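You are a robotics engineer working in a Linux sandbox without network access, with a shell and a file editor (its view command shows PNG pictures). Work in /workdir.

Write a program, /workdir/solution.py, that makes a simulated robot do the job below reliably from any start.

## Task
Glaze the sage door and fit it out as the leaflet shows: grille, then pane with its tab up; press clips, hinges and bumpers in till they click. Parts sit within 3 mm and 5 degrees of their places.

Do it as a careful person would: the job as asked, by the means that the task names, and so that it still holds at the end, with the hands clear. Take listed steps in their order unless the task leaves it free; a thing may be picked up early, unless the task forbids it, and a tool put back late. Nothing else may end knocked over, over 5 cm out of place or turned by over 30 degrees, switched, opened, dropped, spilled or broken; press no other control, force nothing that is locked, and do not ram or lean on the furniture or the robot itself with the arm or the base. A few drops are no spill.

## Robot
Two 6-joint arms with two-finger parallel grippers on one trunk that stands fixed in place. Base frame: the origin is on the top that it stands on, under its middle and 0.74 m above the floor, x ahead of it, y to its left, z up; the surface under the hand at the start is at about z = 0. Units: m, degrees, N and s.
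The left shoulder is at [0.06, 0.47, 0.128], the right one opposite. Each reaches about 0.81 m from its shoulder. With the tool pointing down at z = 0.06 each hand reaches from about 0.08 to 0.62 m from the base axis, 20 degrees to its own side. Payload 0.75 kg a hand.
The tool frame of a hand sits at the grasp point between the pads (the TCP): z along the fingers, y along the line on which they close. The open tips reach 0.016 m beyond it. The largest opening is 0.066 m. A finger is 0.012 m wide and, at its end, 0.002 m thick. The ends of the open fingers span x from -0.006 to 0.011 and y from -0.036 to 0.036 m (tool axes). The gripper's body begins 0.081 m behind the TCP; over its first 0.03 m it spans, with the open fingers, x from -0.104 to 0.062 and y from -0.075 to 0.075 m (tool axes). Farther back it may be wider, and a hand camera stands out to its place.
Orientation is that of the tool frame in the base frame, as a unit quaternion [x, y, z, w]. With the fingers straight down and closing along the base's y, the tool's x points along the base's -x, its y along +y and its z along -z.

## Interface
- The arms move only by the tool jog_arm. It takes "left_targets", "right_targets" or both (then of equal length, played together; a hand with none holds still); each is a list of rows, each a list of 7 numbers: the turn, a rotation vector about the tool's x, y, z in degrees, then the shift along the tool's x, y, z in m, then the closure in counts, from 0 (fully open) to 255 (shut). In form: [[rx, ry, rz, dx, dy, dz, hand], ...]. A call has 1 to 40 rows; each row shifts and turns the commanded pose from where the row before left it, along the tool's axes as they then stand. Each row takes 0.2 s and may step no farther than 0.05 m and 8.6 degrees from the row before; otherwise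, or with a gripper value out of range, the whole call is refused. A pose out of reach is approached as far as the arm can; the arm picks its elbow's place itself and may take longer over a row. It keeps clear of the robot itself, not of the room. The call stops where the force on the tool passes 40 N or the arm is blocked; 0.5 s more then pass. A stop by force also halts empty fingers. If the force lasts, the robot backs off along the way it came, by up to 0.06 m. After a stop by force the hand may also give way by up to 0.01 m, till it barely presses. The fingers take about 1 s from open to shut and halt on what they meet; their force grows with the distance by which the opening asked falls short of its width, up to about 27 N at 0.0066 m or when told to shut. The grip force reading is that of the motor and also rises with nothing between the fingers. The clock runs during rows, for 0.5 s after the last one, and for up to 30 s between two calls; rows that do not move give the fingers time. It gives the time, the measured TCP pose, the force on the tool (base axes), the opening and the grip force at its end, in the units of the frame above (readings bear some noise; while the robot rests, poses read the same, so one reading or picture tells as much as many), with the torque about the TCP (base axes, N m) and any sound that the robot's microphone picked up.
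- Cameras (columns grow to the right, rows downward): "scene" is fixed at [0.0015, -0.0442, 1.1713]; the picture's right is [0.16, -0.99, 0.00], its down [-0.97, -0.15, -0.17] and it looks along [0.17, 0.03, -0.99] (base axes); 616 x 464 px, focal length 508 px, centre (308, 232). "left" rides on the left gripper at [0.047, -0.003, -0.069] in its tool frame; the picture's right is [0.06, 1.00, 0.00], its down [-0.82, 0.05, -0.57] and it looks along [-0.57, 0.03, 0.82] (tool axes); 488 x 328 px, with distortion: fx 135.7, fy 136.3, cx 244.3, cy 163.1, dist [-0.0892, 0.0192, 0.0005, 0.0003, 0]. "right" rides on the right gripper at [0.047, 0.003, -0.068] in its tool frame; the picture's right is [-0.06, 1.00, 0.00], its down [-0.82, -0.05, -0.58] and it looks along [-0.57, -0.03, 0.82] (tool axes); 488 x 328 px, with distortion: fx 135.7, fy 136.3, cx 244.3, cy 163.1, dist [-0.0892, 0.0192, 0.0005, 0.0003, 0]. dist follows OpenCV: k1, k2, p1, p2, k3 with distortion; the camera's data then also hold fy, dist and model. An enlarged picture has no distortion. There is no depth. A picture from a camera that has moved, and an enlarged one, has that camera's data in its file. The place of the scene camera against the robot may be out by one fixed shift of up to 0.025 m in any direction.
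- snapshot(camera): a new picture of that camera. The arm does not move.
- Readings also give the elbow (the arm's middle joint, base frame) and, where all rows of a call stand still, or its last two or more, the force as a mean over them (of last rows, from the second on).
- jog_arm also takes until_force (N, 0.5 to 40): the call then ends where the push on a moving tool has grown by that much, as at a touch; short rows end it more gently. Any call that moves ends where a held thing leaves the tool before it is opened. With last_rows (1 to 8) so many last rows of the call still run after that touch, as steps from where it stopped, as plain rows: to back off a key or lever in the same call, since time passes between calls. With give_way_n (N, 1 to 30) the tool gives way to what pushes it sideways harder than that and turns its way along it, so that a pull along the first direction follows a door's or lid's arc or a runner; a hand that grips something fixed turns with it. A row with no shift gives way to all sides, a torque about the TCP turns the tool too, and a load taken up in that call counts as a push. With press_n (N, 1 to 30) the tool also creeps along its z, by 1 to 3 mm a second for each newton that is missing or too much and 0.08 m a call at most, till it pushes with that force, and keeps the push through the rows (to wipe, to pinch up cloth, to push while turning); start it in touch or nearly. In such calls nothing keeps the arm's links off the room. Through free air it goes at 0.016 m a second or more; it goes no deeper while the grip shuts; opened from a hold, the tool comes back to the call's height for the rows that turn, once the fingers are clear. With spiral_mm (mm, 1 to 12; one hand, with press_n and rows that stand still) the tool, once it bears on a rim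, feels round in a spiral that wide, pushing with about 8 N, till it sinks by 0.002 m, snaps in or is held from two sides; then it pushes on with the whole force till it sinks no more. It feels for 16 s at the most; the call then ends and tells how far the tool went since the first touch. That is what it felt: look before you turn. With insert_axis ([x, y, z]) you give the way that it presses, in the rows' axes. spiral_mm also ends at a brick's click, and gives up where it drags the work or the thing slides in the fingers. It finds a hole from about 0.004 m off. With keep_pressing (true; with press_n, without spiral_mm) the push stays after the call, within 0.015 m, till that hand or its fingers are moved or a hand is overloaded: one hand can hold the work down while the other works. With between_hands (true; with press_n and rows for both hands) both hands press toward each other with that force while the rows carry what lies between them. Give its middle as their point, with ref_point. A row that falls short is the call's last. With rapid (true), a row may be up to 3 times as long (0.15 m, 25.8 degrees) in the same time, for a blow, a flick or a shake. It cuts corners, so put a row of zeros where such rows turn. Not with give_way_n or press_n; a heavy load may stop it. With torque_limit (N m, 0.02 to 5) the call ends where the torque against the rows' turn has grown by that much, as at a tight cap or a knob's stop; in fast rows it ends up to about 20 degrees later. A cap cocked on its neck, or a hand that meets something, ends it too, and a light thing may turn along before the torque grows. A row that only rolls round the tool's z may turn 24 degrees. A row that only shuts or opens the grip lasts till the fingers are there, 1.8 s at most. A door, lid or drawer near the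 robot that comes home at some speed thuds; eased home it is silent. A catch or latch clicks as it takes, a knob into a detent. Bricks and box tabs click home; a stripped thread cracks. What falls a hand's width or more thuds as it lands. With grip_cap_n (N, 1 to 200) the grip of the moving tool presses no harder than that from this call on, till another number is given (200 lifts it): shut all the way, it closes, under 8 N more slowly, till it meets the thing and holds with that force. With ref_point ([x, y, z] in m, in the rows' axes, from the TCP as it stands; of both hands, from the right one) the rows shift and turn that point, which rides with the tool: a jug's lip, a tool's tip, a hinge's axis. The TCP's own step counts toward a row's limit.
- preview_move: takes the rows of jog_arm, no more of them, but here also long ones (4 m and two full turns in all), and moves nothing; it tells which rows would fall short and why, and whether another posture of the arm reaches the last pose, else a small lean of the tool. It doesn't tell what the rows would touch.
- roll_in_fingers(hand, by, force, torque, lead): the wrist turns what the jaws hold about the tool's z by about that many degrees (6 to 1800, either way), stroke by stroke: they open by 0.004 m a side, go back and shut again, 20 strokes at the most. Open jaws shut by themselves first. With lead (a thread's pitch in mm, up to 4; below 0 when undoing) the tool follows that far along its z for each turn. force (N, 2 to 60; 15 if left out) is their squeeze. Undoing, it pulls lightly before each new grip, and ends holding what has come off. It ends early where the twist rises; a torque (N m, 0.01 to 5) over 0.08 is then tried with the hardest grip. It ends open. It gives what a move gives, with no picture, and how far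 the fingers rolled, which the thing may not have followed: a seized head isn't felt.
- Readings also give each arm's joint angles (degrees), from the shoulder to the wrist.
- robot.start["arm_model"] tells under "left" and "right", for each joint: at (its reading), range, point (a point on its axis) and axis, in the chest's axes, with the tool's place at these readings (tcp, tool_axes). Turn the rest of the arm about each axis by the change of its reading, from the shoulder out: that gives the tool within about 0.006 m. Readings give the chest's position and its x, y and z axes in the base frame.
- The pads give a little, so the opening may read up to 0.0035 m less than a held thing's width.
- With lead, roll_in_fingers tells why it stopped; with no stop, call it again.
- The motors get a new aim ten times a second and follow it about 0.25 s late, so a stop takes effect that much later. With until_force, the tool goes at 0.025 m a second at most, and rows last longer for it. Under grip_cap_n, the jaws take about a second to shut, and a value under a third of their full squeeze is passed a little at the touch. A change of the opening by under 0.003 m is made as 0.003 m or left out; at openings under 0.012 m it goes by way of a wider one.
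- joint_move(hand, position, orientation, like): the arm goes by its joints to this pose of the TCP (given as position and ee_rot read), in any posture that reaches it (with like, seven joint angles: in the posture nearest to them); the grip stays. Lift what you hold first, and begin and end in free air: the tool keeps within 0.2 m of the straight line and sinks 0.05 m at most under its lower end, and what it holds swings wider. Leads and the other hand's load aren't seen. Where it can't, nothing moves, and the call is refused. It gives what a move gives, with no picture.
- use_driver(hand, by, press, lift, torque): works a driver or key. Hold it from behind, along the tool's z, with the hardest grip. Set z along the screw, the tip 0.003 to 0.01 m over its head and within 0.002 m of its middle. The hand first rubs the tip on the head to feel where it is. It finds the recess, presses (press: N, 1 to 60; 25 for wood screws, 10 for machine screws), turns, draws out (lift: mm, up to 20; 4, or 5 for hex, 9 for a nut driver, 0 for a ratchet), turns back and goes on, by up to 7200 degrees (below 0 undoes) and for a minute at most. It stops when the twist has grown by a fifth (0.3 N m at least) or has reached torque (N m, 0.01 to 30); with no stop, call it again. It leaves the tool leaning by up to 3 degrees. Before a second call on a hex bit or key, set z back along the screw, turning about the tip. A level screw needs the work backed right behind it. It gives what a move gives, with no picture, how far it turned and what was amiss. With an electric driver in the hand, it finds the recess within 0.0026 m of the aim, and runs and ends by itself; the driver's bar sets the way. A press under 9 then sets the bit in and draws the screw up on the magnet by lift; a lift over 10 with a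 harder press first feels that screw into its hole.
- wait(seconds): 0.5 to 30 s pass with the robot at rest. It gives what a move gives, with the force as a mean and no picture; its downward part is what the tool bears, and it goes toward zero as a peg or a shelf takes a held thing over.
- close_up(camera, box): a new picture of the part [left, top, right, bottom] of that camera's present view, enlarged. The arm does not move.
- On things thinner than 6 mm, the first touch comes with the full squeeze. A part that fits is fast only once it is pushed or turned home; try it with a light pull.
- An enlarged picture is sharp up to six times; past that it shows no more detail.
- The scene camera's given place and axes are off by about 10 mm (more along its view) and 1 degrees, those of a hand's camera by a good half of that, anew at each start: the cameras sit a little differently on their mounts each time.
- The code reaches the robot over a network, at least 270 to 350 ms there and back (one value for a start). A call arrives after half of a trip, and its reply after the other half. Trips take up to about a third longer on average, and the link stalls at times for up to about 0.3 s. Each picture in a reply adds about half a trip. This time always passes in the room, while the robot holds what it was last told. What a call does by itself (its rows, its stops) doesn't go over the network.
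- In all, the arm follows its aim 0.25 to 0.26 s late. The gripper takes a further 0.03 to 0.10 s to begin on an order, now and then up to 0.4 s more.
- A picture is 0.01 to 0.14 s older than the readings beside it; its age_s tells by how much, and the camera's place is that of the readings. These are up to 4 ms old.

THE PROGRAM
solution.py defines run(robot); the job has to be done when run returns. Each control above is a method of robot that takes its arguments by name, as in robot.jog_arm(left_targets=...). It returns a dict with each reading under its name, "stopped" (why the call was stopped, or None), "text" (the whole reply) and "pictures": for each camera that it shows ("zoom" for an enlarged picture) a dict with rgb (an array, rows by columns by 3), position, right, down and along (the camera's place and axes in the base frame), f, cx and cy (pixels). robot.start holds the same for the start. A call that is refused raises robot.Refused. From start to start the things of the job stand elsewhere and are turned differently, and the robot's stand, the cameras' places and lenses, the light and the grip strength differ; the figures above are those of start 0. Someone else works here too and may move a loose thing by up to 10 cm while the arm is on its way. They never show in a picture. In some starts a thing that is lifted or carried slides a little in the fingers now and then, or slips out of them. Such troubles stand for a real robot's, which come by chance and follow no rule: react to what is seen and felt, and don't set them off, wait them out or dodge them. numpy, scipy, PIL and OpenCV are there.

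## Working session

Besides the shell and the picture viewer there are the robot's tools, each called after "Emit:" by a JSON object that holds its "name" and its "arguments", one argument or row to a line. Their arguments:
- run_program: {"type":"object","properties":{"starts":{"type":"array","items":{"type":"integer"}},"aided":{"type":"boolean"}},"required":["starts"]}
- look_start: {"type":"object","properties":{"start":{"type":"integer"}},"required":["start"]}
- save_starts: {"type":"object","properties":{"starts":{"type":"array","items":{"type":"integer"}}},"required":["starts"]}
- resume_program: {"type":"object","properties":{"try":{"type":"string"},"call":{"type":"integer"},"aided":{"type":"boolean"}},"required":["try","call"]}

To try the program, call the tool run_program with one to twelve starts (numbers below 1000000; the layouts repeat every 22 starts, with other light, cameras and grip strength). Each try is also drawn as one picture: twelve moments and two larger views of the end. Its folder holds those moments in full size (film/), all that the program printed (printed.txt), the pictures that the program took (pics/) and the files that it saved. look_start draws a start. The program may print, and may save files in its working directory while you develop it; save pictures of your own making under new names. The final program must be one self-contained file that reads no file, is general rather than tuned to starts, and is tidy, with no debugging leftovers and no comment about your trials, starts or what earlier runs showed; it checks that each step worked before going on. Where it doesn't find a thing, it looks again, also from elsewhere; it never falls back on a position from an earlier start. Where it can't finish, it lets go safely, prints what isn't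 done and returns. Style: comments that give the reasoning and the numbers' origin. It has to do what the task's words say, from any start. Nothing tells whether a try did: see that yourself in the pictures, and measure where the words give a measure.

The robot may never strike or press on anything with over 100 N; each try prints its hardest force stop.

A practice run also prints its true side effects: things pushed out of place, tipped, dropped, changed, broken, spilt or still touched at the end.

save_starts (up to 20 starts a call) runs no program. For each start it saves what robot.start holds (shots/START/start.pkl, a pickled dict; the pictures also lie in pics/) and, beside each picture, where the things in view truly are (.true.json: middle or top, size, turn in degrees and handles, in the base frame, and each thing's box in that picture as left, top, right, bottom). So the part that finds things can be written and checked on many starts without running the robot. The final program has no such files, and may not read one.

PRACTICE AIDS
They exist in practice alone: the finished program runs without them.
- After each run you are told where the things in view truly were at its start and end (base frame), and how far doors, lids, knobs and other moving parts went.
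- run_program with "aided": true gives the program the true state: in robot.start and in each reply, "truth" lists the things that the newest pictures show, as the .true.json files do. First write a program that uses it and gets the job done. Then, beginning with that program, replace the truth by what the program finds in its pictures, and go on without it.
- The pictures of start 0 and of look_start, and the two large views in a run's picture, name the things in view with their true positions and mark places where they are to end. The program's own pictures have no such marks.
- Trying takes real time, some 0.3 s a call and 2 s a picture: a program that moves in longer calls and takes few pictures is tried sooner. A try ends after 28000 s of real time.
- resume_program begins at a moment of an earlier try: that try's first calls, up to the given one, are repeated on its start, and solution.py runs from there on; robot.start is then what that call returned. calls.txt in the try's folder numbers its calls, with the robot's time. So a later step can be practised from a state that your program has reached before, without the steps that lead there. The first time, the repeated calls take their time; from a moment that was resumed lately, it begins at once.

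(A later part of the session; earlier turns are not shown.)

```bash
cd /workdir && cat src/g_cell.py src/f_calibration.py src/c_door.py; cat dev.py exp7.py build.py
```

```text
# ---------------------------------------------------------------- setting up

# Looks at the door that show up each joint's error: the spot looked at (x, and y toward the
# arm's own side), the fingertips' distance from it, yaw toward the other arm, and tilt.
DOOR_LOOKS = [(0.00, 0.06, 0.15, 20, 0), (-0.02, 0.08, 0.12, 50, 0), (0.02, 0.10, 0.10, 95, 0),
              (-0.06, 0.11, 0.09, -20, 0), (-0.04, 0.08, 0.09, -75, 0), (-0.03, 0.00, 0.09, 65, 30),
              (0.04, 0.11, 0.09, 40, -20), (-0.07, 0.12, 0.08, 5, 35), (0.06, 0.10, 0.08, 150, 0)]


def viewpoint(at, distance, yaw, tilt=0.0):
    """The tool pose that shows a spot just clear of the fingertips."""
    return hand_pose(at, yaw, tilt) @ shift(-0.02, 0, -distance)


class Cell:
    """The two arms, calibrated against the door, and the room round them."""

    def __init__(self, robot):
        self.room = Room()
        self.arms = self.left, self.right = [Arm(robot, side, self.room) for side in ("left", "right")]
        self.calibration = Calibration(self.arms, np.eye(4))

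    @property
    def door(self):
        return self.calibration.door

    def park(self, arm):
        arm.travel(hand_pose((0.34, arm.shoulder[1], 0.22), 0))

    def parked(self, arm):
        return abs(arm.pose[1, 3] - arm.shoulder[1]) < 0.04 and arm.pose[2, 3] > 0.2

    def use(self, arm):
        """Clears the other arm out of this one's way."""
        for other in self.arms:
            if other is not arm and not self.parked(other):
                self.park(other)
        return arm

    def look_from(self, arm, at, distance, yaw=None, tilt=0.0):
        """Goes where the camera sees this spot, as near to this yaw and tilt as the arm safely can."""
        yaw = heading(at - arm.shoulder) if yaw is None else yaw
        changes = [(a, b) for a in range(-180, 180, 20) for b in range(-40, 41, 10)]
        for a, b in sorted(changes, key=lambda change: abs(change[0]) / 5 + abs(change[1])):
            T = viewpoint(at, distance, yaw + a, tilt + b)
            q = arm.aim(T)
            sight = at + np.outer(np.arange(0.014, 0.07, 0.004), unit((T @ arm.mount())[:3, 3] - at))
            if arm.margin(q) > 3 and arm.clear_at(q) and self.room.gap(sight, only=["door"]) > 0.003:
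                return self.use(arm).travel(T)
        raise OutOfReach(f"the {arm.side} arm can't look there")

    def measure_fingers(self, arm):
        for width, box in ((0.034, (199, 110, 289, 170)), (0.012, (203, 112, 285, 167)), (OPEN, (174, 100, 314, 194))):
            arm.grip(width)
            view = arm.look(box=box)
            fit = fit_fingers(view)
            if fit.share > 0.6:
                self.calibration.add(view, fit, fingers=True)
        if not any(sighting[0] is arm for sighting in self.calibration.sightings):
            raise Trouble(f"the {arm.side} camera doesn't show its fingers")

    def find_door(self):
        for arm, y, yaw in ((self.left, 0.08, -30), (self.right, -0.08, 30), (self.left, 0.2, -70), (self.right, -0.2, 70)):
            self.look_from(arm, np.array([0.3, y, DOOR_TOP]), 0.2, yaw)
            view = arm.look(box=(64, 0, 424, 242))
            T, score = search_frame(view, sage(view), door_pattern, shift(0.32, 0, DOOR_TOP), (0.12, 0.25), range(-24, 25, 4))
            if score > 0.35:
                self.calibration.door = T
                return self.fence_door()
        raise Trouble("the door is not to be seen")

    def fence_door(self):
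        (a, b), (c, d), low = DOOR_HALF, JIG_HALF, (-DOOR_TOP, -0.008)
        stops = [((-a - 0.018, -a), (-0.05, 0.05), low), ((a, a + 0.018), (-0.05, 0.05), low),
                 ((-0.05, 0.05), (-b - 0.018, -b), low), ((-0.05, 0.05), (b, b + 0.018), low)]
        self.room.put("jig", self.door, stops + [((-c, c), (-d, d), (-DOOR_TOP, JIG_TOP - DOOR_TOP))])
        self.room.put("door", self.door, FRAME)
        # The leaflet stands at least 16 mm behind the jig, somewhere along it, and leans back by 33 degrees.
        foot = self.door @ shift(c + 0.016, 0, -DOOR_TOP)
        self.room.put("leaflet", foot @ turn(Y, 33), [((0, 0.1), (-0.35, 0.27), (0, 0.32))])

    def sight_door(self, view, rough=False):
        """Improves the calibration by this view, if it shows the door well."""
        fit = fit_door(view, self.door, rough)
        good = fit.share > (0.8 if rough else 0.6) and fit.count > 60
        if good:
            self.calibration.add(view, fit)
            self.fence_door()
        return good

    def calibrate(self, arm):
        own = np.sign(arm.shoulder[1])
        seen = 0
        for x, y, distance, yaw, tilt in DOOR_LOOKS * 2:
            self.look_from(arm, apply(self.door, (x, y * own, 0)), distance, -yaw * own, tilt)
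            seen += self.sight_door(arm.look(), rough=True)
            if seen == len(DOOR_LOOKS):
                return
        if seen < 6:
            raise Trouble(f"the {arm.side} camera doesn't make out the door")

    def set_up(self):
        for arm in self.arms:
            self.park(arm)
            self.measure_fingers(arm)
        self.find_door()
        for arm in self.arms:
            self.calibrate(arm)


# ---------------------------------------------------------------- calibration

def darkness(view):
    return -60 * np.log(view.rgb.max(2) + 15)


def fit_fingers(view):
    """The tool's pose in a view, from the outline of the two black fingertips."""
    edges = []
    for side in (-1, 1):
        corners = finger_outline(view.width, side)[::side]
        edges += [line(a, b, 0.0008 if norm(a - b) < 0.02 else 0.002) for a, b in zip(corners, corners[1:])]
    edges = np.vstack(edges)
    edges = edges[edges[:, 2] > -0.004]
    tool = view.camera @ inv(view.arm.mount())
    view.hidden[:] = 0
    # The mount may be 15 mm off, so first try a grid of shifts for the best contrast across the outline.
    along = view.pixels(edges[:, :3] + 1e-4 * edges[:, 3:], tool) - view.pixels(edges[:, :3], tool)
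    inward = 7 * along[:, ::-1] * [1, -1] / np.linalg.norm(along, axis=1, keepdims=True)
    shifts = np.mgrid[-8:9, -8:9, -8:9].reshape(3, -1).T * 0.002
    uv = view.pixels(edges[:, :3] + shifts[:, None], tool)
    dark = darkness(view)
    contrast = np.clip(view.sample(dark, uv + inward) - view.sample(dark, uv - inward), -40, 40) * view.shows(uv)
    start = tool @ shift(shifts[contrast.sum(1).argmax()])
    return fit_edges([view], lambda eye: edges, start, spread(10, 1), (10, 6, 4, 2, 1.5), darkness, 3, tool)


class Calibration:
    """Finds both arms' errors and the door's place by least squares over all sightings of the
    door and of the fingers. Near the door that leaves about 0.3 mm and 0.1 degrees."""

    def __init__(self, arms, door):
        self.arms, self.door = arms, door
        self.sightings = []
        self.covariance = None

    def add(self, view, fit, fingers=False):
        # The model is not exact, which limits how much one sighting may count.
        floor = spread(0.05, 0.1) if fingers else spread(0.3, 0.08)
        covariance = np.linalg.inv(fit.information + np.diag(1 / spread(100, 30) ** 2)) * 4 + np.diag(floor ** 2)
        self.sightings.append((view.arm, view.q, view.read, inv(view.camera) @ fit.T,
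                               np.linalg.inv(covariance), fingers))
        for _ in range(3):
            self.improve()

    def improve(self):
        size = len(ERRORS)
        errors = np.concatenate([arm.errors for arm in self.arms])
        information = np.diag(np.r_[np.tile(1 / ERRORS ** 2, 2), 1, 1, 1])
        pull = np.r_[-errors / np.tile(ERRORS, 2) ** 2, 0, 0, 0]
        for arm, q, read, seen, weight, fingers in self.sightings:
            deviation, effects = arm.deviation(q)
            tool = deviation @ read
            camera = tool @ arm.mount()
            thing = camera @ seen
            mount = np.zeros((6, 6))
            mount[:3, :3] = mount[3:, 3:] = tool[:3, :3]
            mount[:3, 3:] = np.cross(camera[:3, 3], tool[:3, :3].T).T
            effects = np.c_[effects * (not fingers), mount]
            effects[:3] += np.cross(effects[3:].T, thing[:3, 3]).T
            J = np.zeros((6, 2 * size + 3))
            first = self.arms.index(arm) * size
            J[:, first:first + size] = effects
            if not fingers:
                J[:, -3:] = -np.eye(6)[:, [0, 1, 5]]
            J = np.kron(np.eye(2), thing[:3, :3].T) @ J
            miss = step_between(thing, tool if fingers else self.door)
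            weight = weight / (1 + miss @ weight @ miss / 25)       # a wrong sighting counts little
            information += J.T @ weight @ J
            pull += J.T @ weight @ miss
        change = np.linalg.solve(information, pull)
        for k, arm in enumerate(self.arms):
            arm.errors = arm.errors + change[k * size:(k + 1) * size]
        self.door = shift(change[-3], change[-2], 0) @ self.door @ pose(rot(Z * change[-1]))


# ---------------------------------------------------------------- the door
# Measured in close-ups. Origin: the middle of its upper face; x runs toward the hinge side.

DOOR_TOP = 0.050                        # its upper face over the table
DOOR_HALF = (0.120, 0.165)
DOOR_THICK = 0.020
REBATE_HALF = (0.0728, 0.1178)
REBATE_DEEP = 0.012
WINDOW_HALF = (0.0648, 0.1098)
JIG_HALF = (0.150, 0.197)
JIG_TOP = 0.012
CLIP_HOLES = [(0.0795, 0.0), (0.0, 0.1245), (0.0, -0.1245), (-0.0795, 0.0)]
CUP_HOLES = [(0.0975, 0.100), (0.0975, -0.100)]
BUMPER_HOLES = [(-0.103, 0.148), (-0.103, -0.148)]
DOOR_FACE = np.vstack(
    sides(*DOOR_HALF, 0) + sides(*REBATE_HALF, 0)
    + sides(0.011, 0.025, 0, (-0.100, -0.055))                                   # the blue label
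    + [ring((*c, 0), 0.0029, 12) for c in CLIP_HOLES] + [ring((*c, 0), 0.0025, 12) for c in BUMPER_HOLES]
    + [ring((*c, 0), 0.0177, 24) for c in CUP_HOLES]
    + [ring((0.088, c[1] + side, 0), 0.0042, 12) for c in CUP_HOLES for side in (-0.024, 0.024)])


def door_face(eye):
    return DOOR_FACE


def door_outline(eye):
    """The border of all that is green, which takes in whichever walls face the eye."""
    edges = []
    for k, out in enumerate((X, Y, -X, -Y)):
        far = eye @ out
        edges.append(sides(*DOOR_HALF, -DOOR_THICK if far > DOOR_HALF[k % 2] else 0)[k])
        if far < WINDOW_HALF[k % 2]:
            inner = sides(*WINDOW_HALF, -DOOR_THICK)[k]
        elif (far - REBATE_HALF[k % 2]) * REBATE_DEEP > eye[2] * (REBATE_HALF[0] - WINDOW_HALF[0]):
            inner = sides(*REBATE_HALF, 0)[k]
        else:
            inner = sides(*WINDOW_HALF, -REBATE_DEEP)[k]
        edges.append(inner * [1, 1, 1, -1, -1, -1])
    return np.vstack(edges)


def sage(view):
    """0 to 100: greener than wood (redder) and than the table (bluer)."""
    r, g, b = cv2.split(view.rgb)
    green = np.minimum((g - r) / (g + r + 10) + 0.03, (g - b) / (g + b + 10) - 0.02)
    return cv2.GaussianBlur(np.clip(green * 20, 0, 1) * 100, (0, 0), 1)


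def search_frame(view, image, inside, guess, reach, turns, cell=0.004):
    """Slides and turns a flat pattern over a view of the level of pose guess.

    inside(x, y) is +1 where the image should be 100, -1 where it should be 0, else 0.
    Returns the best pose and its score, which is 1 for a full match."""
    size = 0.24
    flat, seen, grid = view.top_view(image, guess[:3, 3], np.add(reach, [size, size]), cell)
    flat = ((flat / 50 - 1) * seen).astype(np.float32)
    steps = round(size / cell)
    x, y = np.meshgrid(*[np.arange(-steps, steps + 1) * cell] * 2, indexing="ij")
    best = (guess, -1.0)
    for degrees in turns:
        R = turn(Z, degrees + heading(guess[:3, 0]))[:3, :3]
        pattern = inside(R[0, 0] * x + R[1, 0] * y, R[0, 1] * x + R[1, 1] * y).astype(np.float32)
        pattern = np.where(pattern > 0, 0.5 / (pattern > 0).sum(), 0.5 * pattern / (pattern < 0).sum())
        score = cv2.matchTemplate(flat, pattern.astype(np.float32), cv2.TM_CCORR)
        i, j = np.unravel_index(score.argmax(), score.shape)
        if score[i, j] > best[1]:
            best = (pose(R, grid[i + steps, j + steps]), float(score[i, j]))
    return best


def door_pattern(x, y):
    def within(half, more=0.0):
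        return (abs(x) < half[0] + more) & (abs(y) < half[1] + more)
    frame = within(DOOR_HALF) & ~within(WINDOW_HALF)
    return 2.0 * frame - (within(DOOR_HALF, 0.025) & ~within(WINDOW_HALF, -0.025))


def fit_door(view, guess, rough):
    """The door's pose in a view; rough if the guess may be centimetres and degrees off."""
    fit = fit_edges([view], door_face, guess, spread(1.5, 0.4), (4, 3, 2, 1.5, 1))
    if rough and fit.share < 0.93:
        prior = spread(25, 4)
        for start in (guess, search_frame(view, sage(view), door_pattern, guess, (0.05, 0.05), range(-9, 10, 3))[0]):
            start = fit_edges([view], door_outline, start, prior, (20, 14, 10, 7, 5), sage, 10, guess).T
            other = fit_edges([view], door_face, start, prior, (4, 3, 2, 1.5, 1), expected=guess)
            fit = max(fit, other, key=lambda f: f.share)
    return fit
# ---- development helpers (never part of the final program)
import pickle, time, traceback
LOG = open('log.txt', 'w')
def say(*a):
    def f(x):
        if isinstance(x, np.ndarray): return np.array2string(x, precision=2, suppress_small=True, max_line_width=250)
        if isinstance(x, float): return '%.3f' % x
        return str(x)
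    LOG.write(' '.join(f(x) for x in a) + '\n'); LOG.flush()
class Spy:
    def __init__(s, robot): s.r = robot; s.start = robot.start; s.Refused = robot.Refused; s.n = 0; s.last = robot.start; s.calls = open('mycalls.txt', 'w'); s.truth = {}
    def __getattr__(s, name):
        def call(**k):
            r = getattr(s.r, name)(**k); s.n += 1
            if name != 'close_up': s.last = r
            if 'truth' in r: s.truth = r['truth']
            opts = {a: (len(b) if a.endswith('targets') else b) for a, b in k.items()}
            side = 'left' if 'left_targets' in k else 'right'
            extra = {a: b for a, b in r.items() if a not in s.start and a not in ('truth',)}
            if 'lick' in r.get('text','') or r.get('stopped') or 'press_n' in k: extra['text'] = [l for l in r['text'].splitlines() if not l.startswith(('left_','right_','chest','time'))]
            s.calls.write(f"{s.n} {name} {opts} " + (f"t={r.get('time')} p={r.get(side+'_position')} F={r.get(side+'_ft_force')} w={r.get(side+'_width')} g={r.get(side+'_grasp_force')} stop={r.get('stopped')} {extra}" if name != 'close_up' else '') + '\n'); s.calls.flush()
            return r
        return call
def keep(view, tag, **extra):
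    d = dict(rgb=view.raw, f=view.f, centre=view.centre, camera=view.camera, hidden=view.hidden.copy(), width=view.width, side=view.arm.side, mount=view.arm.mount(), n=view.arm.robot.n, **extra)
    pickle.dump(d, open('v%03d_%s.pkl' % (view.arm.robot.n, tag), 'wb'))
_init = View.__init__
def _init2(s, picture, camera): _init(s, picture, camera); s.raw = picture['rgb']
View.__init__ = _init2
_sight = Cell.sight_door
def _sight2(s, view, rough=False):
    f = fit_door(view, s.door, rough); e = step_between(s.door, f.T)
    say('door', view.arm.side, view.arm.robot.n, 'share', f.share, f.count, 'mm', e[:3] * 1e3, 'deg', np.degrees(e[3:]))
    return _sight(s, view, rough)
Cell.sight_door = _sight2
def P6(T): return np.r_[T[:3,3]*1e3, heading(T[:3,0]), degrees_between(T[:3,2],Z), heading(T[:3,2])].round(1)
def D6(A,B): x=step_between(A,B); return np.r_[x[:3]*1e3,np.degrees(x[3:])]
def save_state(cell, name=None):
    n=cell.left.robot.n; name=name or 'state%d.pkl'%n; say('saved',name)
    pickle.dump(dict(parts=[(p.kind.name,p.T,p.seat and cell.seats.index(p.seat)) for p in getattr(cell,'parts',[])],door=cell.door, n=cell.left.robot.n, start={k: v for k, v in cell.left.robot.start.items() if k != 'pictures'},
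        arms=[{k: v for k, v in vars(a).items() if k not in ('robot', 'room')} for a in cell.arms],
        sightings=[(cell.arms.index(s[0]),) + s[1:] for s in cell.calibration.sightings]), open(name, 'wb'))
def load_state(robot, name):
    S = pickle.load(open(name, 'rb')); robot.start = S['start']; cell = globals().get('Job', Stock)(robot)
    for a, d in zip(cell.arms, S['arms']): vars(a).update(d)
    cell.calibration.door = S['door']; cell.calibration.sightings = [(cell.arms[s[0]],) + s[1:] for s in S['sightings']]; cell.fence_door()
    robot.n = S['n']
    for k,T,i in S.get('parts',[]):
        p=Part(globals()[k],T); cell.record(p,T)
        if i is not None: p.seat=cell.seats[i]; p.seat.part=p
    return cell
def run(robot):
    robot=Spy(robot)
    try:
        cell=load_state(robot,'/workdir/runs/022_start22/state142.pkl'); D=[]
        arm=cell.use(cell.right); rng=np.random.default_rng(0)
        for el in (32,45,65,100):
            Hs=[hand_pose(arm.shoulder*[1,1,0]+[r*.5,r*.866,.085],60,0) for r in np.arange(.2,.62,.002)]
            H=min(Hs,key=lambda H:abs(np.degrees(arm.aim(H)[2])-el) if arm.aim(H) is not None else 999); say('elbow',el,H[:3,3])
            arm.travel(H); arm.move(up(-.01)@H); arm.move(H);arm.move(H)
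            for hold in (1,4):
                for d in ((0,0,-4),(0,0,-8),(0,0,-4),(0,0,0),(0,0,-12),(0,0,0),(3,0,0),(0,0,0)):
                    G=shift(np.array(d)/1000)@H; path=arm.line_to(G,.0045); q0=arm.here()
                    steps=np.diff([q0]+path,axis=0); led=[arm.chain(q+FRICTION*np.clip(s/(.1*FRICTION),-1,1))[0] for q,s in zip(path,steps)]
                    arm.jog(led+[led[-1]]*hold+[arm.chain(path[-1])[0]])
                    q=arm.here(); say(hold,d,((apply(arm.pose,TIP)-apply(G,TIP))*1e3).round(1),'st',np.degrees(path[-1]-q0)[[1,2,4]],'ms',np.degrees(q-path[-1])[[1,2,4]])
                    D.append((el,hold,q0,path[-1],q))
        pickle.dump(D,open('D.pkl','wb'))
    except Exception: say(traceback.format_exc()); print(traceback.format_exc()[-600:])
import sys,glob
parts=sorted(glob.glob('src/*.py'))
s=''.join(open(p).read() for p in parts)
clean=''.join(l for l in s.splitlines(True) if not l.rstrip().endswith('#dev'))
open('lib.py','w').write(clean)
if len(sys.argv)>1:
    for extra in sys.argv[1:]: s+='\n\n'+open(extra).read()
else: s=clean
open('solution.py','w').write(s)
compile(s,'solution.py','exec')
```

```bash
cd /workdir && cat src/b_fit.py src/ca_shapes.py src/cb_find.py
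```

```text
# ---------------------------------------------------------------- pictures and edge fitting

class View:
    """An enlarged, hence undistorted, picture with the pose of its camera."""

    def __init__(self, picture, camera):
        self.rgb = cv2.GaussianBlur(picture["rgb"].astype(np.float32), (0, 0), 0.6)
        self.f = picture["f"]
        self.centre = np.array([picture["cx"], picture["cy"]]) - 0.5
        self.camera = camera
        self.hidden = np.zeros(self.rgb.shape[:2], np.uint8)    # 1 where the fingers or a load block the view

    def pixels(self, points, T=np.eye(4)):
        """Where points of a thing at pose T show in the picture."""
        q = apply(inv(self.camera) @ T, points)
        return q[..., :2] / np.maximum(q[..., 2:], 1e-3) * self.f + self.centre

    def on_level(self, pixel, z):
        """The point at height z that a pixel shows."""
        ray = self.camera[:3, :3] @ np.r_[(np.asarray(pixel) - self.centre) / self.f, 1]
        return self.camera[:3, 3] + ray * (z - self.camera[2, 3]) / min(ray[2], -1e-3)

    def sample(self, image, uv):
        uv = np.clip(uv, -9e3, 9e3).astype(np.float32)
        return cv2.remap(image, uv[..., 0], uv[..., 1], cv2.INTER_LINEAR, borderMode=cv2.BORDER_REPLICATE)

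    def shows(self, uv, margin=2):
        rows, columns = self.hidden.shape
        inside = (uv > margin).all(-1) & (uv < [columns - 1 - margin, rows - 1 - margin]).all(-1)
        at = np.where(inside[..., None], uv, 0).round().astype(int)
        return inside & (self.hidden[at[..., 1], at[..., 0]] == 0)

    def outline(self, points, T=np.eye(4), grow=0):
        """A mask of the convex outline of some points."""
        mask = np.zeros_like(self.hidden)
        hull = cv2.convexHull(np.clip(self.pixels(points, T), -9e3, 9e3).round().astype(np.int32))
        cv2.fillConvexPoly(mask, hull, 1)
        if grow:
            cv2.polylines(mask, [hull], True, 1, 2 * grow)
        return mask

    def hide(self, points, T=np.eye(4), grow=3):
        self.hidden |= self.outline(points, T, grow)

    def top_view(self, image, centre, half, cell):
        """The level plane through centre, laid flat with rows along x; and where that is seen."""
        x, y = (np.arange(-h, h + cell / 2, cell) for h in half)
        grid = np.stack(np.meshgrid(x, y, [0.0], indexing="ij"), -1)[:, :, 0] + centre
        uv = self.pixels(grid)
        return self.sample(image, uv), self.shows(uv), grid


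def line(a, b, gap=0.003):
    """Points along an edge, each with the edge's direction: rows of 6 numbers."""
    a, b = np.array(a, float), np.array(b, float)
    count = max(2, round(norm(b - a) / gap))
    share = (np.arange(count)[:, None] + 0.5) / count
    return np.hstack([a + share * (b - a), np.tile(unit(b - a), (count, 1))])


def ring(centre, radius, count):
    a = (np.arange(count) + 0.5) * 2 * np.pi / count
    return np.c_[centre + radius * np.c_[np.cos(a), np.sin(a), 0 * a], -np.sin(a), np.cos(a), 0 * a]


def sides(hx, hy, z, centre=(0, 0), gap=0.004):
    """The four edges of a level rectangle, anticlockwise from the one that faces +x."""
    corners = [(centre[0] + a * hx, centre[1] + b * hy, z) for a, b in ((1, -1), (1, 1), (-1, 1), (-1, -1))]
    return [line(corners[k], corners[(k + 1) % 4], gap) for k in range(4)]


class Fit:
    """A fitted pose, its information matrix, and the share and count of edge points that agree."""

    def __init__(self, T, information=np.zeros((6, 6)), share=0.0, count=0):
        self.T, self.information, self.share, self.count = T, information, share, count


def edges_near(view, image, edges, T, reach, least):
    """Looks across each edge of a model for brightness steps within reach pixels.

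    A colour image gives steps of any kind; a one-channel image only rises toward the inside of
    an anticlockwise outline. Returns the points, their pixels and normals, and each step's
    offset and strength."""
    uv = view.pixels(edges[:, :3], T)
    along = view.pixels(edges[:, :3] + 1e-4 * edges[:, 3:], T) - uv
    normal = along[:, ::-1] * [1, -1] / (np.linalg.norm(along, axis=1, keepdims=True) + 1e-12)
    seen = view.shows(uv)
    points, uv, normal = edges[seen, :3], uv[seen], normal[seen]
    if len(points) < 4:
        return None
    offsets = np.arange(-reach - 1, reach + 1.01, 0.5)
    path = uv[:, None] + offsets[:, None] * normal[:, None]
    profile = view.sample(image, path)
    slope = profile[:, 2:] - profile[:, :-2]
    if image.ndim == 3:
        slope = np.linalg.norm(slope, axis=2)
    a, b, c = slope[:, :-2], slope[:, 1:-1], slope[:, 2:]
    peak = (b > a) & (b >= c) & (b > least) & view.shows(path[:, 2:-2], 1)
    where = offsets[2:-2] + peak * 0.25 * (a - c) / np.minimum(a - 2 * b + c, -1e-6)
    return points, uv, normal, where, np.where(peak, np.minimum(b, 8 * least), 0)


def fit_edges(views, model, T, prior, reaches, feature=None, least=4.0, expected=None):
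    """Moves pose T till the edges of model(eye) lie on steps in the views.

    prior holds the standard deviations about the expected pose. The search narrows through
    reaches (pixels); stray steps get little weight (Cauchy), and as neighbouring points share
    their errors, four count as one."""
    expected = T if expected is None else expected
    stiffness = np.diag(1 / prior ** 2)
    images = [feature(view) if feature else view.rgb for view in views]
    for reach in reaches:
        found = [(view, edges_near(view, image, model(apply(inv(T), view.camera[:3, 3])), T, reach, least))
                 for view, image in zip(views, images)]
        found = [(view, *steps) for view, steps in found if steps]
        if not found:
            return Fit(T)
        for _ in range(3):
            information, pull, agree = np.zeros((6, 6)), np.zeros(6), []
            for view, points, uv, normal, where, strength in found:
                relative = inv(view.camera) @ T
                q = apply(relative, points)
                off = where - ((view.pixels(points, T) - uv) * normal).sum(1)[:, None]
                merit = strength * np.exp(-0.5 * (off / (0.6 * reach)) ** 2)
                hit = merit.max(1) > 0
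                off = off[np.arange(len(off)), merit.argmax(1)] * hit
                per_metre = np.c_[normal, -(normal * q[:, :2]).sum(1) / q[:, 2]] * view.f / q[:, 2:]
                per_metre = per_metre @ relative[:3, :3]
                J = np.c_[per_metre, np.cross(points, per_metre)]
                weight = hit / (1 + (off / max(0.3, reach / 4)) ** 2) / max(0.3, reach / 3) ** 2 / 4
                information += J.T @ (J * weight[:, None])
                pull += J.T @ (weight * off)
                agree.append(hit & (abs(off) < max(0.8, reach / 2)))
            T = stepped(T, np.linalg.solve(information + stiffness, pull - stiffness @ step_between(expected, T)))
    agree = np.concatenate(agree)
    return Fit(T, information, float(agree.mean()), int(agree.sum()))


# ---------------------------------------------------------------- the parts' shapes

def box(x, y, z, rounding=0.0):
    """A box from its ranges in mm: centre, half sizes, False, and its edges.

    An edge point has 10 numbers: its place on the core inside the rounding, its direction,
    the way out of the solid, and the rounding."""
    ranges = np.array([x, y, z]) / 1000
    centre, half, r = ranges.mean(1), np.ptp(ranges, axis=1) / 2, rounding / 1000
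    edges = []
    for along, a, b in ((X, Y, Z), (Y, Z, X), (Z, X, Y)):
        for out in (a + b, a - b, b - a, -a - b):
            ends = [centre + (out + way * along) * (half - r) for way in (-1, 1)]
            if norm(ends[0] - ends[1]) > 0.003:
                points = line(*ends, max(0.002, half.max() / 30))
                edges.append(np.c_[points, np.tile([*unit(out), r], (len(points), 1))])
    return centre, half, False, np.vstack(edges)


def rod(radius, z, rounding=(0.0, 0.0), at=(0, 0)):
    """An upright cylinder, likewise, with the rounding of its lower and upper rim."""
    centre, half = np.r_[at, np.mean(z)] / 1000, np.array([radius, radius, np.ptp(z) / 2]) / 1000
    edges = []
    for way, r in zip((-1, 1), np.array(rounding) / 1000):
        points = ring(centre + way * (half[2] - r) * Z, half[0] - r, int(12 + 2.5 * radius))
        edges.append(np.c_[points, (np.cross(points[:, 3:], Z) + way * Z) / np.sqrt(2), np.full(len(points), r)])
    return centre, half, True, np.vstack(edges)


class Shape:
    """A part made of boxes and rods, with marks (edge points) on its faces."""

    def __init__(self, *solids, marks=np.zeros((0, 6))):
        self.solids, self.marks = solids, marks
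        self.corners = [e[:, :3] + e[:, 6:9] * e[:, 9:] for *_, e in solids]
        self.points = np.vstack(self.corners)

    def edges(self, eye):
        """The edges and outlines that show from eye, a point in the part's frame."""
        found, owners = [self.marks], [np.full(len(self.marks), -1)]
        for k, (centre, half, is_rod, e) in enumerate(self.solids):
            # A rounded edge shows where the line of sight grazes it.
            graze = np.cross(e[:, 3:6], eye - e[:, :3])
            graze /= np.linalg.norm(graze, axis=1, keepdims=True) + 1e-12
            lean = (graze * e[:, 6:9]).sum(1, keepdims=True)
            own = [np.c_[e[:, :3] + e[:, 9:] * np.where(abs(lean) > 0.707, graze * np.sign(lean), e[:, 6:9]), e[:, 3:6]]]
            if is_rod and half[2] > 0.002 and degrees_between(eye - centre, Z) % 170 > 12:
                across = unit(cross(Z, eye - centre)) * half[0]
                own += [line(p - 0.8 * half[2] * Z, p + 0.8 * half[2] * Z, 0.001) for p in (centre - across, centre + across)]
            found.append(np.vstack(own))
            owners.append(np.full(len(found[-1]), k))
        found, owners = np.vstack(found), np.concatenate(owners)
        ray = eye - found[:, :3] + 1e-9
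        hidden = np.zeros(len(found), bool)
        for k, (centre, half, is_rod, e) in enumerate(self.solids):
            own = ((owners == k) | (owners < 0))[:, None]
            p, h = found[:, :3] - centre, np.maximum(half + np.where(own, -0.45 * e[:, 9].max() - 5e-5, 5e-5), 0)
            ends = np.array([-h - p, h - p]) / ray
            near, far = ends.min(0).max(1), ends.max(0).min(1)
            if is_rod:
                a, b = (ray[:, :2] ** 2).sum(1), (p[:, :2] * ray[:, :2]).sum(1)
                root = np.sqrt(np.maximum(b * b - a * ((p[:, :2] ** 2).sum(1) - h[:, 0] ** 2), 0))
                near, far = np.maximum(near, (-b - root) / a), np.minimum(far, (root - b) / a)
            hidden |= far > np.maximum(near, 0)
        return found[~hidden]

    def mask(self, view, T, grow=0):
        return np.max([view.outline(corners, T, grow) for corners in self.corners], axis=0)


# All measured in close-ups from several sides, in mm. The origin of a fitting lies in the face
# that meets the door, with its stem or cup along -z; that of grille and pane in their upper face.
GRILLE = Shape(*[box((-117, 117), (y - w, y + w), (-8, 0)) for y, w in ((-67.5, 4.5), (0, 7), (67.5, 4.5))],
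               *[box((x - w, x + w), (-72, 72), (-8, 0)) for x, w in ((-112.5, 4.5), (-37.7, 7), (37.7, 7), (112.5, 4.5))])
TAB = Shape(box((-18, 18), (-24, 24), (0, 0.2)), box((-18, 18), (-0.8, 0.8), (0, 26)))
PANE = Shape(box((-117, 117), (-72, 72), (-4, 0)), *TAB.solids)
CLIP = Shape(rod(12, (0, 9), (0, 1.1)), rod(2.6, (-8.5, 0), (0.5, 0)))
BUMPER = Shape(rod(6.5, (0, 9), (0, 0.8)), rod(2.2, (-7, 0), (0.8, 0)))
HINGE = Shape(box((-4.5, 64.5), (-8.1, 8.1), (8, 23.6), 1.3), rod(17.5, (-10.7, 0.5)),
              box((-6.5, 6), (-6, 6), (-5, 12.8), 1.2),
              *[box((-18.5, -0.5), (y - 9, y + 9), (0, 1.2), 0.3) for y in (-24, 24)],
              *[rod(3.9, (-10, 0), (1, 0), (-9.5, y)) for y in (-24, 24)],
              marks=np.vstack([ring((x, 0, 0.0241), 0.0039, 14) for x in (0.024, 0.050)]
                              + [ring((-0.0095, y, 0.0018), 0.0036, 12) for y in (-0.024, 0.024)]
                              + [ring((0, 0, 0.0005), 0.0157, 40)]))
# The door's frame as four bars, each with a lip under the rebate: ranges of x, y and z.
FRAME = [(x, y, z) for (a, b), z in ((REBATE_HALF, (-REBATE_DEEP, 0)), (WINDOW_HALF, (-DOOR_THICK, -REBATE_DEEP)))
         for c, d in [DOOR_HALF]
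         for x, y in (((a, c), (-d, d)), ((-c, -a), (-d, d)), ((-c, c), (b, d)), ((-c, c), (-d, -b)))]


def hide_frame(view, door):
    """Masks the door's frame, which may hide what lies lower."""
    for ranges in FRAME:
        corners = apply(door, np.stack(np.meshgrid(*ranges), -1).reshape(-1, 3))
        if apply(inv(view.camera), corners)[:, 2].min() > 0.005:
            view.hidden |= view.outline(corners, grow=2)


# ---------------------------------------------------------------- finding parts
# Colour tests run from 0 to 100. They go by ratios, as light and colour cast vary.

def ramp(value, low, high):
    return np.clip((value - low) / (high - low), 0, 1)


def greyness(view):
    """0 to 1: neither as warm as wood, as cold as the table nor as green as the door."""
    r, g, b = cv2.split(np.log(cv2.GaussianBlur(view.rgb, (0, 0), 0.8) + 10))
    return ramp(abs(r - b - 0.1), 0.33, 0.18) * ramp(g - r, 0.09, 0.04)


def lightness(view):
    light = view.rgb.max(2)
    return light / np.median(light[view.hidden == 0])


def whiteness(view):
    return 100 * greyness(view) * ramp(lightness(view), 0.7, 1.05)


def blackness(view):
    return 100 * np.maximum(greyness(view) * ramp(lightness(view), 0.75, 0.55), ramp(lightness(view), 0.3, 0.2))


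def blueness(view):
    """The pane's tab is a far deeper blue than the table."""
    r, g, b = cv2.split(np.log(view.rgb + 10))
    return 100 * ramp(b - (r + g) / 2, 0.35, 0.6)


def edge_directions(image, blur):
    """Each pixel's edge direction as a vector of twice its angle; 1 long on a clear edge."""
    dx, dy = (cv2.Sobel(np.log(image + 20), cv2.CV_32F, *order) / 8 for order in ((0, 1), (1, 0)))
    doubled = np.dstack([(dx * dx - dy * dy).sum(2), 2 * (dx * dy).sum(2)])
    return cv2.GaussianBlur(doubled / ((dx * dx + dy * dy).sum(2, keepdims=True) + 0.003), (0, 0), blur)


def search(view, kind, spot, reach, attitudes):
    """Slides the part's edges and colour, in each attitude, over the level of spot.
    Returns the best score and pose."""
    eye = view.camera[:3, 3]
    cell = max(kind.radius / (16 if kind.round else 24), 1.2 * norm(eye - spot) / view.f)
    size = int(1.3 * kind.radius / cell) + 2
    half = [round(reach / cell + size) * cell] * 2
    flat, seen, grid = view.top_view(view.rgb, spot, half, cell)
    tint = view.top_view(kind.tint(view), spot, half, cell)[0] / 100 - 0.5 if kind.round else 0 * seen
    image = (np.dstack([edge_directions(flat, 1.2), tint]) * seen[..., None]).astype(np.float32)

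    def cells(points, T):
        rays = apply(T, points) - eye
        return (eye - spot + rays * (spot[2] - eye[2]) / rays[:, 2:])[:, :2] / cell + size
    found = []
    for attitude in attitudes:
        T = shift(spot) @ attitude @ shift(-kind.middle)
        edges = kind.shape.edges(apply(inv(T), eye))
        at = cells(edges[:, :3], T)
        angle = 2 * np.arctan2(*(cells(edges[:, :3] + 1e-4 * edges[:, 3:], T) - at).T[::-1])
        pattern = np.zeros((2 * size + 1, 2 * size + 1, 3), np.float32)
        for corners in kind.shape.corners if kind.round else []:
            cv2.fillConvexPoly(pattern, cv2.convexHull(cells(corners, T)[:, ::-1].round().astype(np.int32)), (0, 0, 0.4))
        i, j = np.clip(at.round().astype(int), 0, 2 * size).T
        pattern[i, j, :2] = -np.c_[np.cos(angle), np.sin(angle)]
        score = cv2.matchTemplate(image, pattern, cv2.TM_CCORR) / norm(pattern)
        i, j = np.unravel_index(score.argmax(), score.shape)
        found.append((float(score[i, j]), shift(grid[i + size, j + size] - spot) @ T))
    return max(found, key=lambda item: item[0])


def peaks(score, grid, least, apart):
    """The places where a score is highest, best first."""
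    found = []
    while score.max() > least:
        found.append(grid[np.unravel_index(score.argmax(), score.shape)])
        score = np.where(np.linalg.norm(grid - found[-1], axis=2) < apart, 0, score)
    return found


def patches(view, kind, centre, half, cell=0.0015):
    """The middles of the patches of this kind's colour and size, on the level of centre."""
    flat, seen, grid = view.top_view(kind.tint(view), centre, (half, half), cell)
    core = kind.core / cell
    x = np.arange(-int(3 * core), int(3 * core) + 1)
    far = np.hypot(*np.meshgrid(x, x)) / core
    inner, outer = far < 1, (far > 2.2) & (far < 3)
    score = cv2.filter2D(flat * seen / 100, -1, inner / inner.sum() - 1.5 * outer / outer.sum())
    return peaks(score, grid, 0.4, 2.2 * kind.core)


def refine(views, kind, T, mm, degrees, expected=None):
    """Fits a part that is within about so many mm and degrees of pose T, and rates it in the last view."""
    view = views[-1]
    per_mm = view.f / norm(view.camera[:3, 3] - T[:3, 3]) / 1000
    first = np.clip(per_mm * np.max(mm), 3, 16)
    reaches = np.geomspace(first, 1.5, int(np.log(first / 1.5) / 0.35) + 2)
    fit = fit_edges(views, kind.shape.edges, T, spread(mm, degrees), reaches, expected=expected)
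    fit.merit = fit.share
    if kind.round and fit.count:
        fit.merit = (fit.share + likeness(view, kind, fit.T, per_mm)) / 2
    return fit


def likeness(view, kind, T, per_mm):
    """Up to 1 if a plain part's outline holds all of its colour, and edges within it show where
    it has them and nowhere else. That tells a clip that stands from one that is upside down."""
    def grown(mask, mm):
        return cv2.dilate(mask.astype(np.uint8), np.ones((2 * round(mm * per_mm) + 1,) * 2)) > 0
    inside, seen = kind.shape.mask(view, T) > 0, view.hidden == 0
    near = grown(inside, 3) & seen
    tint = kind.tint(view)[near] / 100
    filled = np.minimum(tint, inside[near]).sum() / (np.maximum(tint, inside[near]).sum() + 1)
    uv = view.pixels(kind.shape.edges(apply(inv(T), view.camera[:3, 3]))[:, :3], T)
    edges = np.zeros_like(inside)
    edges[tuple(uv[view.shows(uv)].round().astype(int).T[::-1])] = True
    busy = np.hypot(*np.gradient(cv2.GaussianBlur(view.rgb.mean(2), (0, 0), 1))) * per_mm > 8
    stray = (busy & seen & ~grown(edges | ~inside, 1.2)).sum() / ((inside & seen).sum() + 1)
    missing = (edges & ~grown(busy, 0.6)).sum() / (edges.sum() + 1)
    return filled - min(0.4, 6 * stray) - 0.7 * missing


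def improve(views, kind, T, mm, degrees, tries=6):
    """Like refine, but starts afresh from a little aside while the fit is poor, as it may have
    settled on a neighbouring edge or a shadow."""
    best = refine(views, kind, T, mm, degrees)
    for jitter in np.random.default_rng(0).normal(size=(tries, 6)):
        if best.merit > 0.7:
            break
        start = stepped(best.T, 0.6 * jitter * spread(mm, degrees))
        best = max(best, refine(views, kind, start, mm, degrees), key=lambda fit: fit.merit)
    return best


def identify(view, kind, spot, reach, tries=6):
    """The best fit of such a part, however it lies, within reach of spot."""
    def doubt(T):
        return (2 + 8 * norm(T[:2, 2]), 2, 9) if kind.round else kind.lean
    mm = max(4, 100 * kind.radius)
    starts = [search(view, kind, spot, reach, kind.attitudes(*rest))[1] for rest in kind.rests]
    best = max((refine([view], kind, T, mm, doubt(T)) for T in starts), key=lambda fit: fit.merit)
    return max(best, improve([view], kind, best.T, mm, doubt(best.T), tries), key=lambda fit: fit.merit)


def sightings(view, kind, centre, half, wanted):
    """Fits to whatever looks like this kind of part in a square, at the spots that are wanted."""
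    if kind.core:
        spots = [spot for spot in patches(view, kind, centre, half) if wanted(spot)][:10]
    else:
        # Too shiny or too thin for a patch. Each tile is searched as it looks from the camera.
        count = round(half / kind.radius)
        tiles = (np.mgrid[:count, :count, :1].reshape(3, -1).T * 2 + (1 - count, 1 - count, 0)) * half / count
        found = [search(view, kind, centre + tile, half / count, kind.attitudes(*kind.rests[0])) for tile in tiles]
        spots = [apply(T, kind.middle) for score, T in sorted(found, key=lambda item: -item[0]) if score > 2]
        spots = [spot for spot in spots if wanted(spot)][:2]
    fits = [identify(view, kind, spot, 0.3 * kind.radius, 0 if kind.round else 2) for spot in spots]
    for fit in fits:                    # a glimpse at the picture's edge proves less
        fit.merit *= 0.4 + 0.6 * view.shows(view.pixels(kind.shape.points, fit.T)).mean()
    return fits
```

```bash
cd /workdir && ls runs | tail -4 && cat runs/028*/log.txt | cut -c1-120 | head -70
```

```text
025_start22
026_start22
027_start22
028_start22
elbow 32 [0.35 0.02 0.1 ]
1 (0, 0, -4) [-0.6  0.2  3.1] st [ 0.48  0.83 -0.78] ms [-0.25 -0.13  0.18]
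1 (0, 0, -8) [0.6 1.  2.9] st [ 0.08  1.22 -1.1 ] ms [-0.14 -0.29 -0.02]
1 (0, 0, -4) [-0.3 -0.4  3.6] st [ 0.31 -0.8   0.93] ms [-0.41  0.08  0.14]
1 (0, 0, 0) [0.1 0.2 7.6] st [ 0.62 -1.25  0.82] ms [-0.59 -0.33  0.33]
1 (0, 0, -12) [-0.5 -0.3 -1.1] st [ 0.09  3.6  -3.09] ms [ 0.29 -0.35  0.37]
1 (0, 0, 0) [0.6 1.2 3.2] st [ 0.22 -2.93  2.39] ms [-0.01 -0.6   0.17]
1 (3, 0, 0) [0.5 0.8 7.1] st [ 0.83 -0.97  0.58] ms [-0.76  0.09 -0.17]
1 (0, 0, 0) [ 0.6 -0.2  2.5] st [-0.06  1.48 -0.58] ms [ 0.3  -1.07  0.8 ]
4 (0, 0, -4) [ 0.1  0.8 -3. ] st [-0.51  2.24 -1.76] ms [ 0.62 -0.6   0.19]
4 (0, 0, -8) [-0.1  0.6 -4.1] st [-0.78  1.69 -1.11] ms [ 0.74 -0.62  0.25]
4 (0, 0, -4) [-0.4 -0.2 -3.1] st [-0.57 -0.47  0.67] ms [ 0.2   0.22 -0.15]
4 (0, 0, 0) [-0.5 -0.6 -2.6] st [ 0.01 -1.39  1.11] ms [-0.14  0.77 -0.42]
4 (0, 0, -12) [-0.3  0.2 -5.4] st [-0.37  2.5  -2.34] ms [ 0.33  0.41 -0.47]
4 (0, 0, 0) [0.5 1.2 3.9] st [ 0.18 -3.69  3.24] ms [-0.17 -0.45  0.06]
4 (3, 0, 0) [0.6 1.1 4.5] st [ 0.98 -1.12  0.69] ms [ 0.26 -1.38  0.74]
4 (0, 0, 0) [ 0.6  0.1 -6.7] st [-1.08  2.95 -1.49] ms [ 0.6   0.13 -0.36]
elbow 45 [0.34 0.01 0.1 ]
1 (0, 0, -4) [-0.4  0.1 -0.1] st [ 0.21  1.23 -1.4 ] ms [-0.25  0.47 -0.41]
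1 (0, 0, -8) [-0.3 -0.1 -0.1] st [ 0.28  0.25 -0.33] ms [-0.31  0.59 -0.46]
1 (0, 0, -4) [0.1 0.5 4.5] st [ 0.29 -1.31  1.2 ] ms [-0.4  -0.14  0.09]
1 (0, 0, 0) [0.1 0.3 1.6] st [ 0.39 -0.61  0.66] ms [-0.27  0.18 -0.2 ]
1 (0, 0, -12) [ 0.1 -0.   4. ] st [ 0.35  1.97 -2.03] ms [-0.38 -0.07  0.16]
1 (0, 0, 0) [-0.1 -0.1  1.2] st [ 0.3  -2.08  2.06] ms [-0.28  0.28 -0.18]
1 (3, 0, 0) [0.1 0.5 5.3] st [ 0.79 -1.21  0.61] ms [-0.81  0.47 -0.44]
1 (0, 0, 0) [-0.5  0.2  0.3] st [0.3  0.47 0.02] ms [-0.26  0.44 -0.36]
4 (0, 0, -4) [-0.4 -0.4 -0.9] st [ 0.27  0.31 -0.4 ] ms [-0.26  0.66 -0.49]
4 (0, 0, -8) [-0.2  0.2  0.4] st [ 0.29  0.05 -0.25] ms [-0.31  0.47 -0.46]
4 (0, 0, -4) [-0.   0.9  2.4] st [ 0.28 -1.19  1.2 ] ms [-0.29  0.06 -0.22]
4 (0, 0, 0) [-0.2  0.5  3.6] st [ 0.28 -0.81  0.98] ms [-0.35 -0.05  0.01]
4 (0, 0, -12) [0.4 0.9 3. ] st [ 0.43  2.2  -2.24] ms [-0.45  0.24 -0.4 ]
4 (0, 0, 0) [-0.6 -0.9 -0.2] st [ 0.37 -2.4   2.63] ms [-0.32  0.63 -0.29]
4 (3, 0, 0) [-0.7  0.7  6.2] st [ 0.82 -1.56  0.71] ms [-0.89  0.45 -0.35]
4 (0, 0, 0) [-0.4  1.1  2.4] st [ 0.38  0.48 -0.07] ms [-0.26  0.02 -0.17]
elbow 65 [ 0.32 -0.03  0.1 ]
1 (0, 0, -4) [0.1 0.4 1. ] st [ 0.18  0.66 -0.8 ] ms [-0.2   0.16 -0.25]
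1 (0, 0, -8) [-0.4 -0.1  0.4] st [ 0.36  0.35 -0.41] ms [-0.33  0.49 -0.46]
1 (0, 0, -4) [-0.4 -0.3 -0.7] st [ 0.18 -1.01  1.13] ms [-0.25  0.57 -0.52]
1 (0, 0, 0) [-0.4 -0.8 -1.6] st [ 0.11 -1.1   1.19] ms [-0.1   0.48 -0.31]
1 (0, 0, -12) [0.5 0.9 0.9] st [ 0.55  1.06 -1.68] ms [-0.21  0.18 -0.43]
1 (0, 0, 0) [ 0.1  0.4 -2.8] st [-0.25 -1.72  2.42] ms [ 0.22  0.15 -0.32]
1 (3, 0, 0) [0.2 0.6 1.8] st [ 0.12 -0.76  0.57] ms [-0.09 -0.2   0.1 ]
1 (0, 0, 0) [ 1.1  0.9 -1.2] st [-0.26  0.8  -0.35] ms [ 0.18 -0.08 -0.3 ]
4 (0, 0, -4) [ 0.7  0.4 -1.6] st [-0.04  0.61 -0.37] ms [ 0.04  0.23 -0.47]
4 (0, 0, -8) [ 0.5  0.  -0.6] st [ 0.11  0.28 -0.2 ] ms [-0.04  0.18 -0.28]
4 (0, 0, -4) [ 0.2  0.5 -0.8] st [-0.11 -0.69  0.95] ms [ 0.02  0.12 -0.28]
4 (0, 0, 0) [ 0.7  1.3 -1.2] st [-0.16 -0.65  0.95] ms [ 0.12  0.02 -0.44]
4 (0, 0, -12) [0.1 0.5 2. ] st [ 0.33  1.52 -1.55] ms [-0.31  0.15 -0.23]
4 (0, 0, 0) [-0.  -0.3 -2.6] st [-0.14 -1.68  2.22] ms [ 0.04  0.42 -0.45]
4 (3, 0, 0) [-1.   0.5  0.8] st [ 0.31 -1.03  0.7 ] ms [-0.26  0.28 -0.26]
4 (0, 0, 0) [0.7 0.2 0.1] st [-0.09  0.33  0.01] ms [ 0.08 -0.15  0.02]
elbow 100 [ 0.26 -0.13  0.1 ]
1 (0, 0, -4) [0.4 0.6 1.5] st [ 0.25  0.56 -0.51] ms [-0.18 -0.07 -0.05]
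1 (0, 0, -8) [0.5 0.4 1.7] st [ 0.46  0.48 -0.65] ms [-0.21 -0.04 -0.04]
1 (0, 0, -4) [-0.9 -0.1 -0.8] st [-0.08 -0.38  0.74] ms [ 0.12 -0.01  0.15]
1 (0, 0, 0) [-0.5  0.8 -2. ] st [-0.4  -0.41  0.55] ms [ 0.28  0.01 -0.19]
1 (0, 0, -12) [0.9 0.5 1.8] st [ 0.58  1.24 -1.93] ms [-0.1  -0.23  0.15]
1 (0, 0, 0) [-1.  -1.  -2.5] st [-0.76 -1.02  1.96] ms [ 0.15  0.31 -0.14]
1 (3, 0, 0) [-0.8 -0.9 -0.5] st [ 0.11 -0.68  0.25] ms [-0.11  0.25 -0.06]
1 (0, 0, 0) [ 0.5  0.6 -0.4] st [-0.16  0.13 -0.05] ms [ 0.21 -0.22  0.08]
4 (0, 0, -4) [ 0.2 -0.2  0.5] st [ 0.07  0.65 -0.78] ms [-0.   -0.1   0.18]
4 (0, 0, -8) [0.5 0.4 0.5] st [ 0.29  0.52 -0.88] ms [ 0.11 -0.27  0.23]
4 (0, 0, -4) [ 0.1 -0.4 -2.4] st [-0.4  -0.15  0.48] ms [ 0.3   0.09 -0.12]
4 (0, 0, 0) [-0.  -0.  -1.9] st [-0.57 -0.51  0.82] ms [ 0.29 -0.03  0.  ]
4 (0, 0, -12) [ 0.  -0.1 -0.1] st [ 0.57  1.28 -2.11] ms [ 0.07 -0.1   0.15]
4 (0, 0, 0) [ 0.1 -0.  -1.8] st [-0.93 -1.15  1.96] ms [ 0.24  0.03 -0.1 ]
4 (3, 0, 0) [-0.2 -0.  -0.1] st [ 0.03 -0.4   0.21] ms [ 0.03 -0.03  0.08]
4 (0, 0, 0) [ 0.5  0.3 -1.6] st [-0.29  0.4  -0.19] ms [ 0.27 -0.07 -0.08]
```

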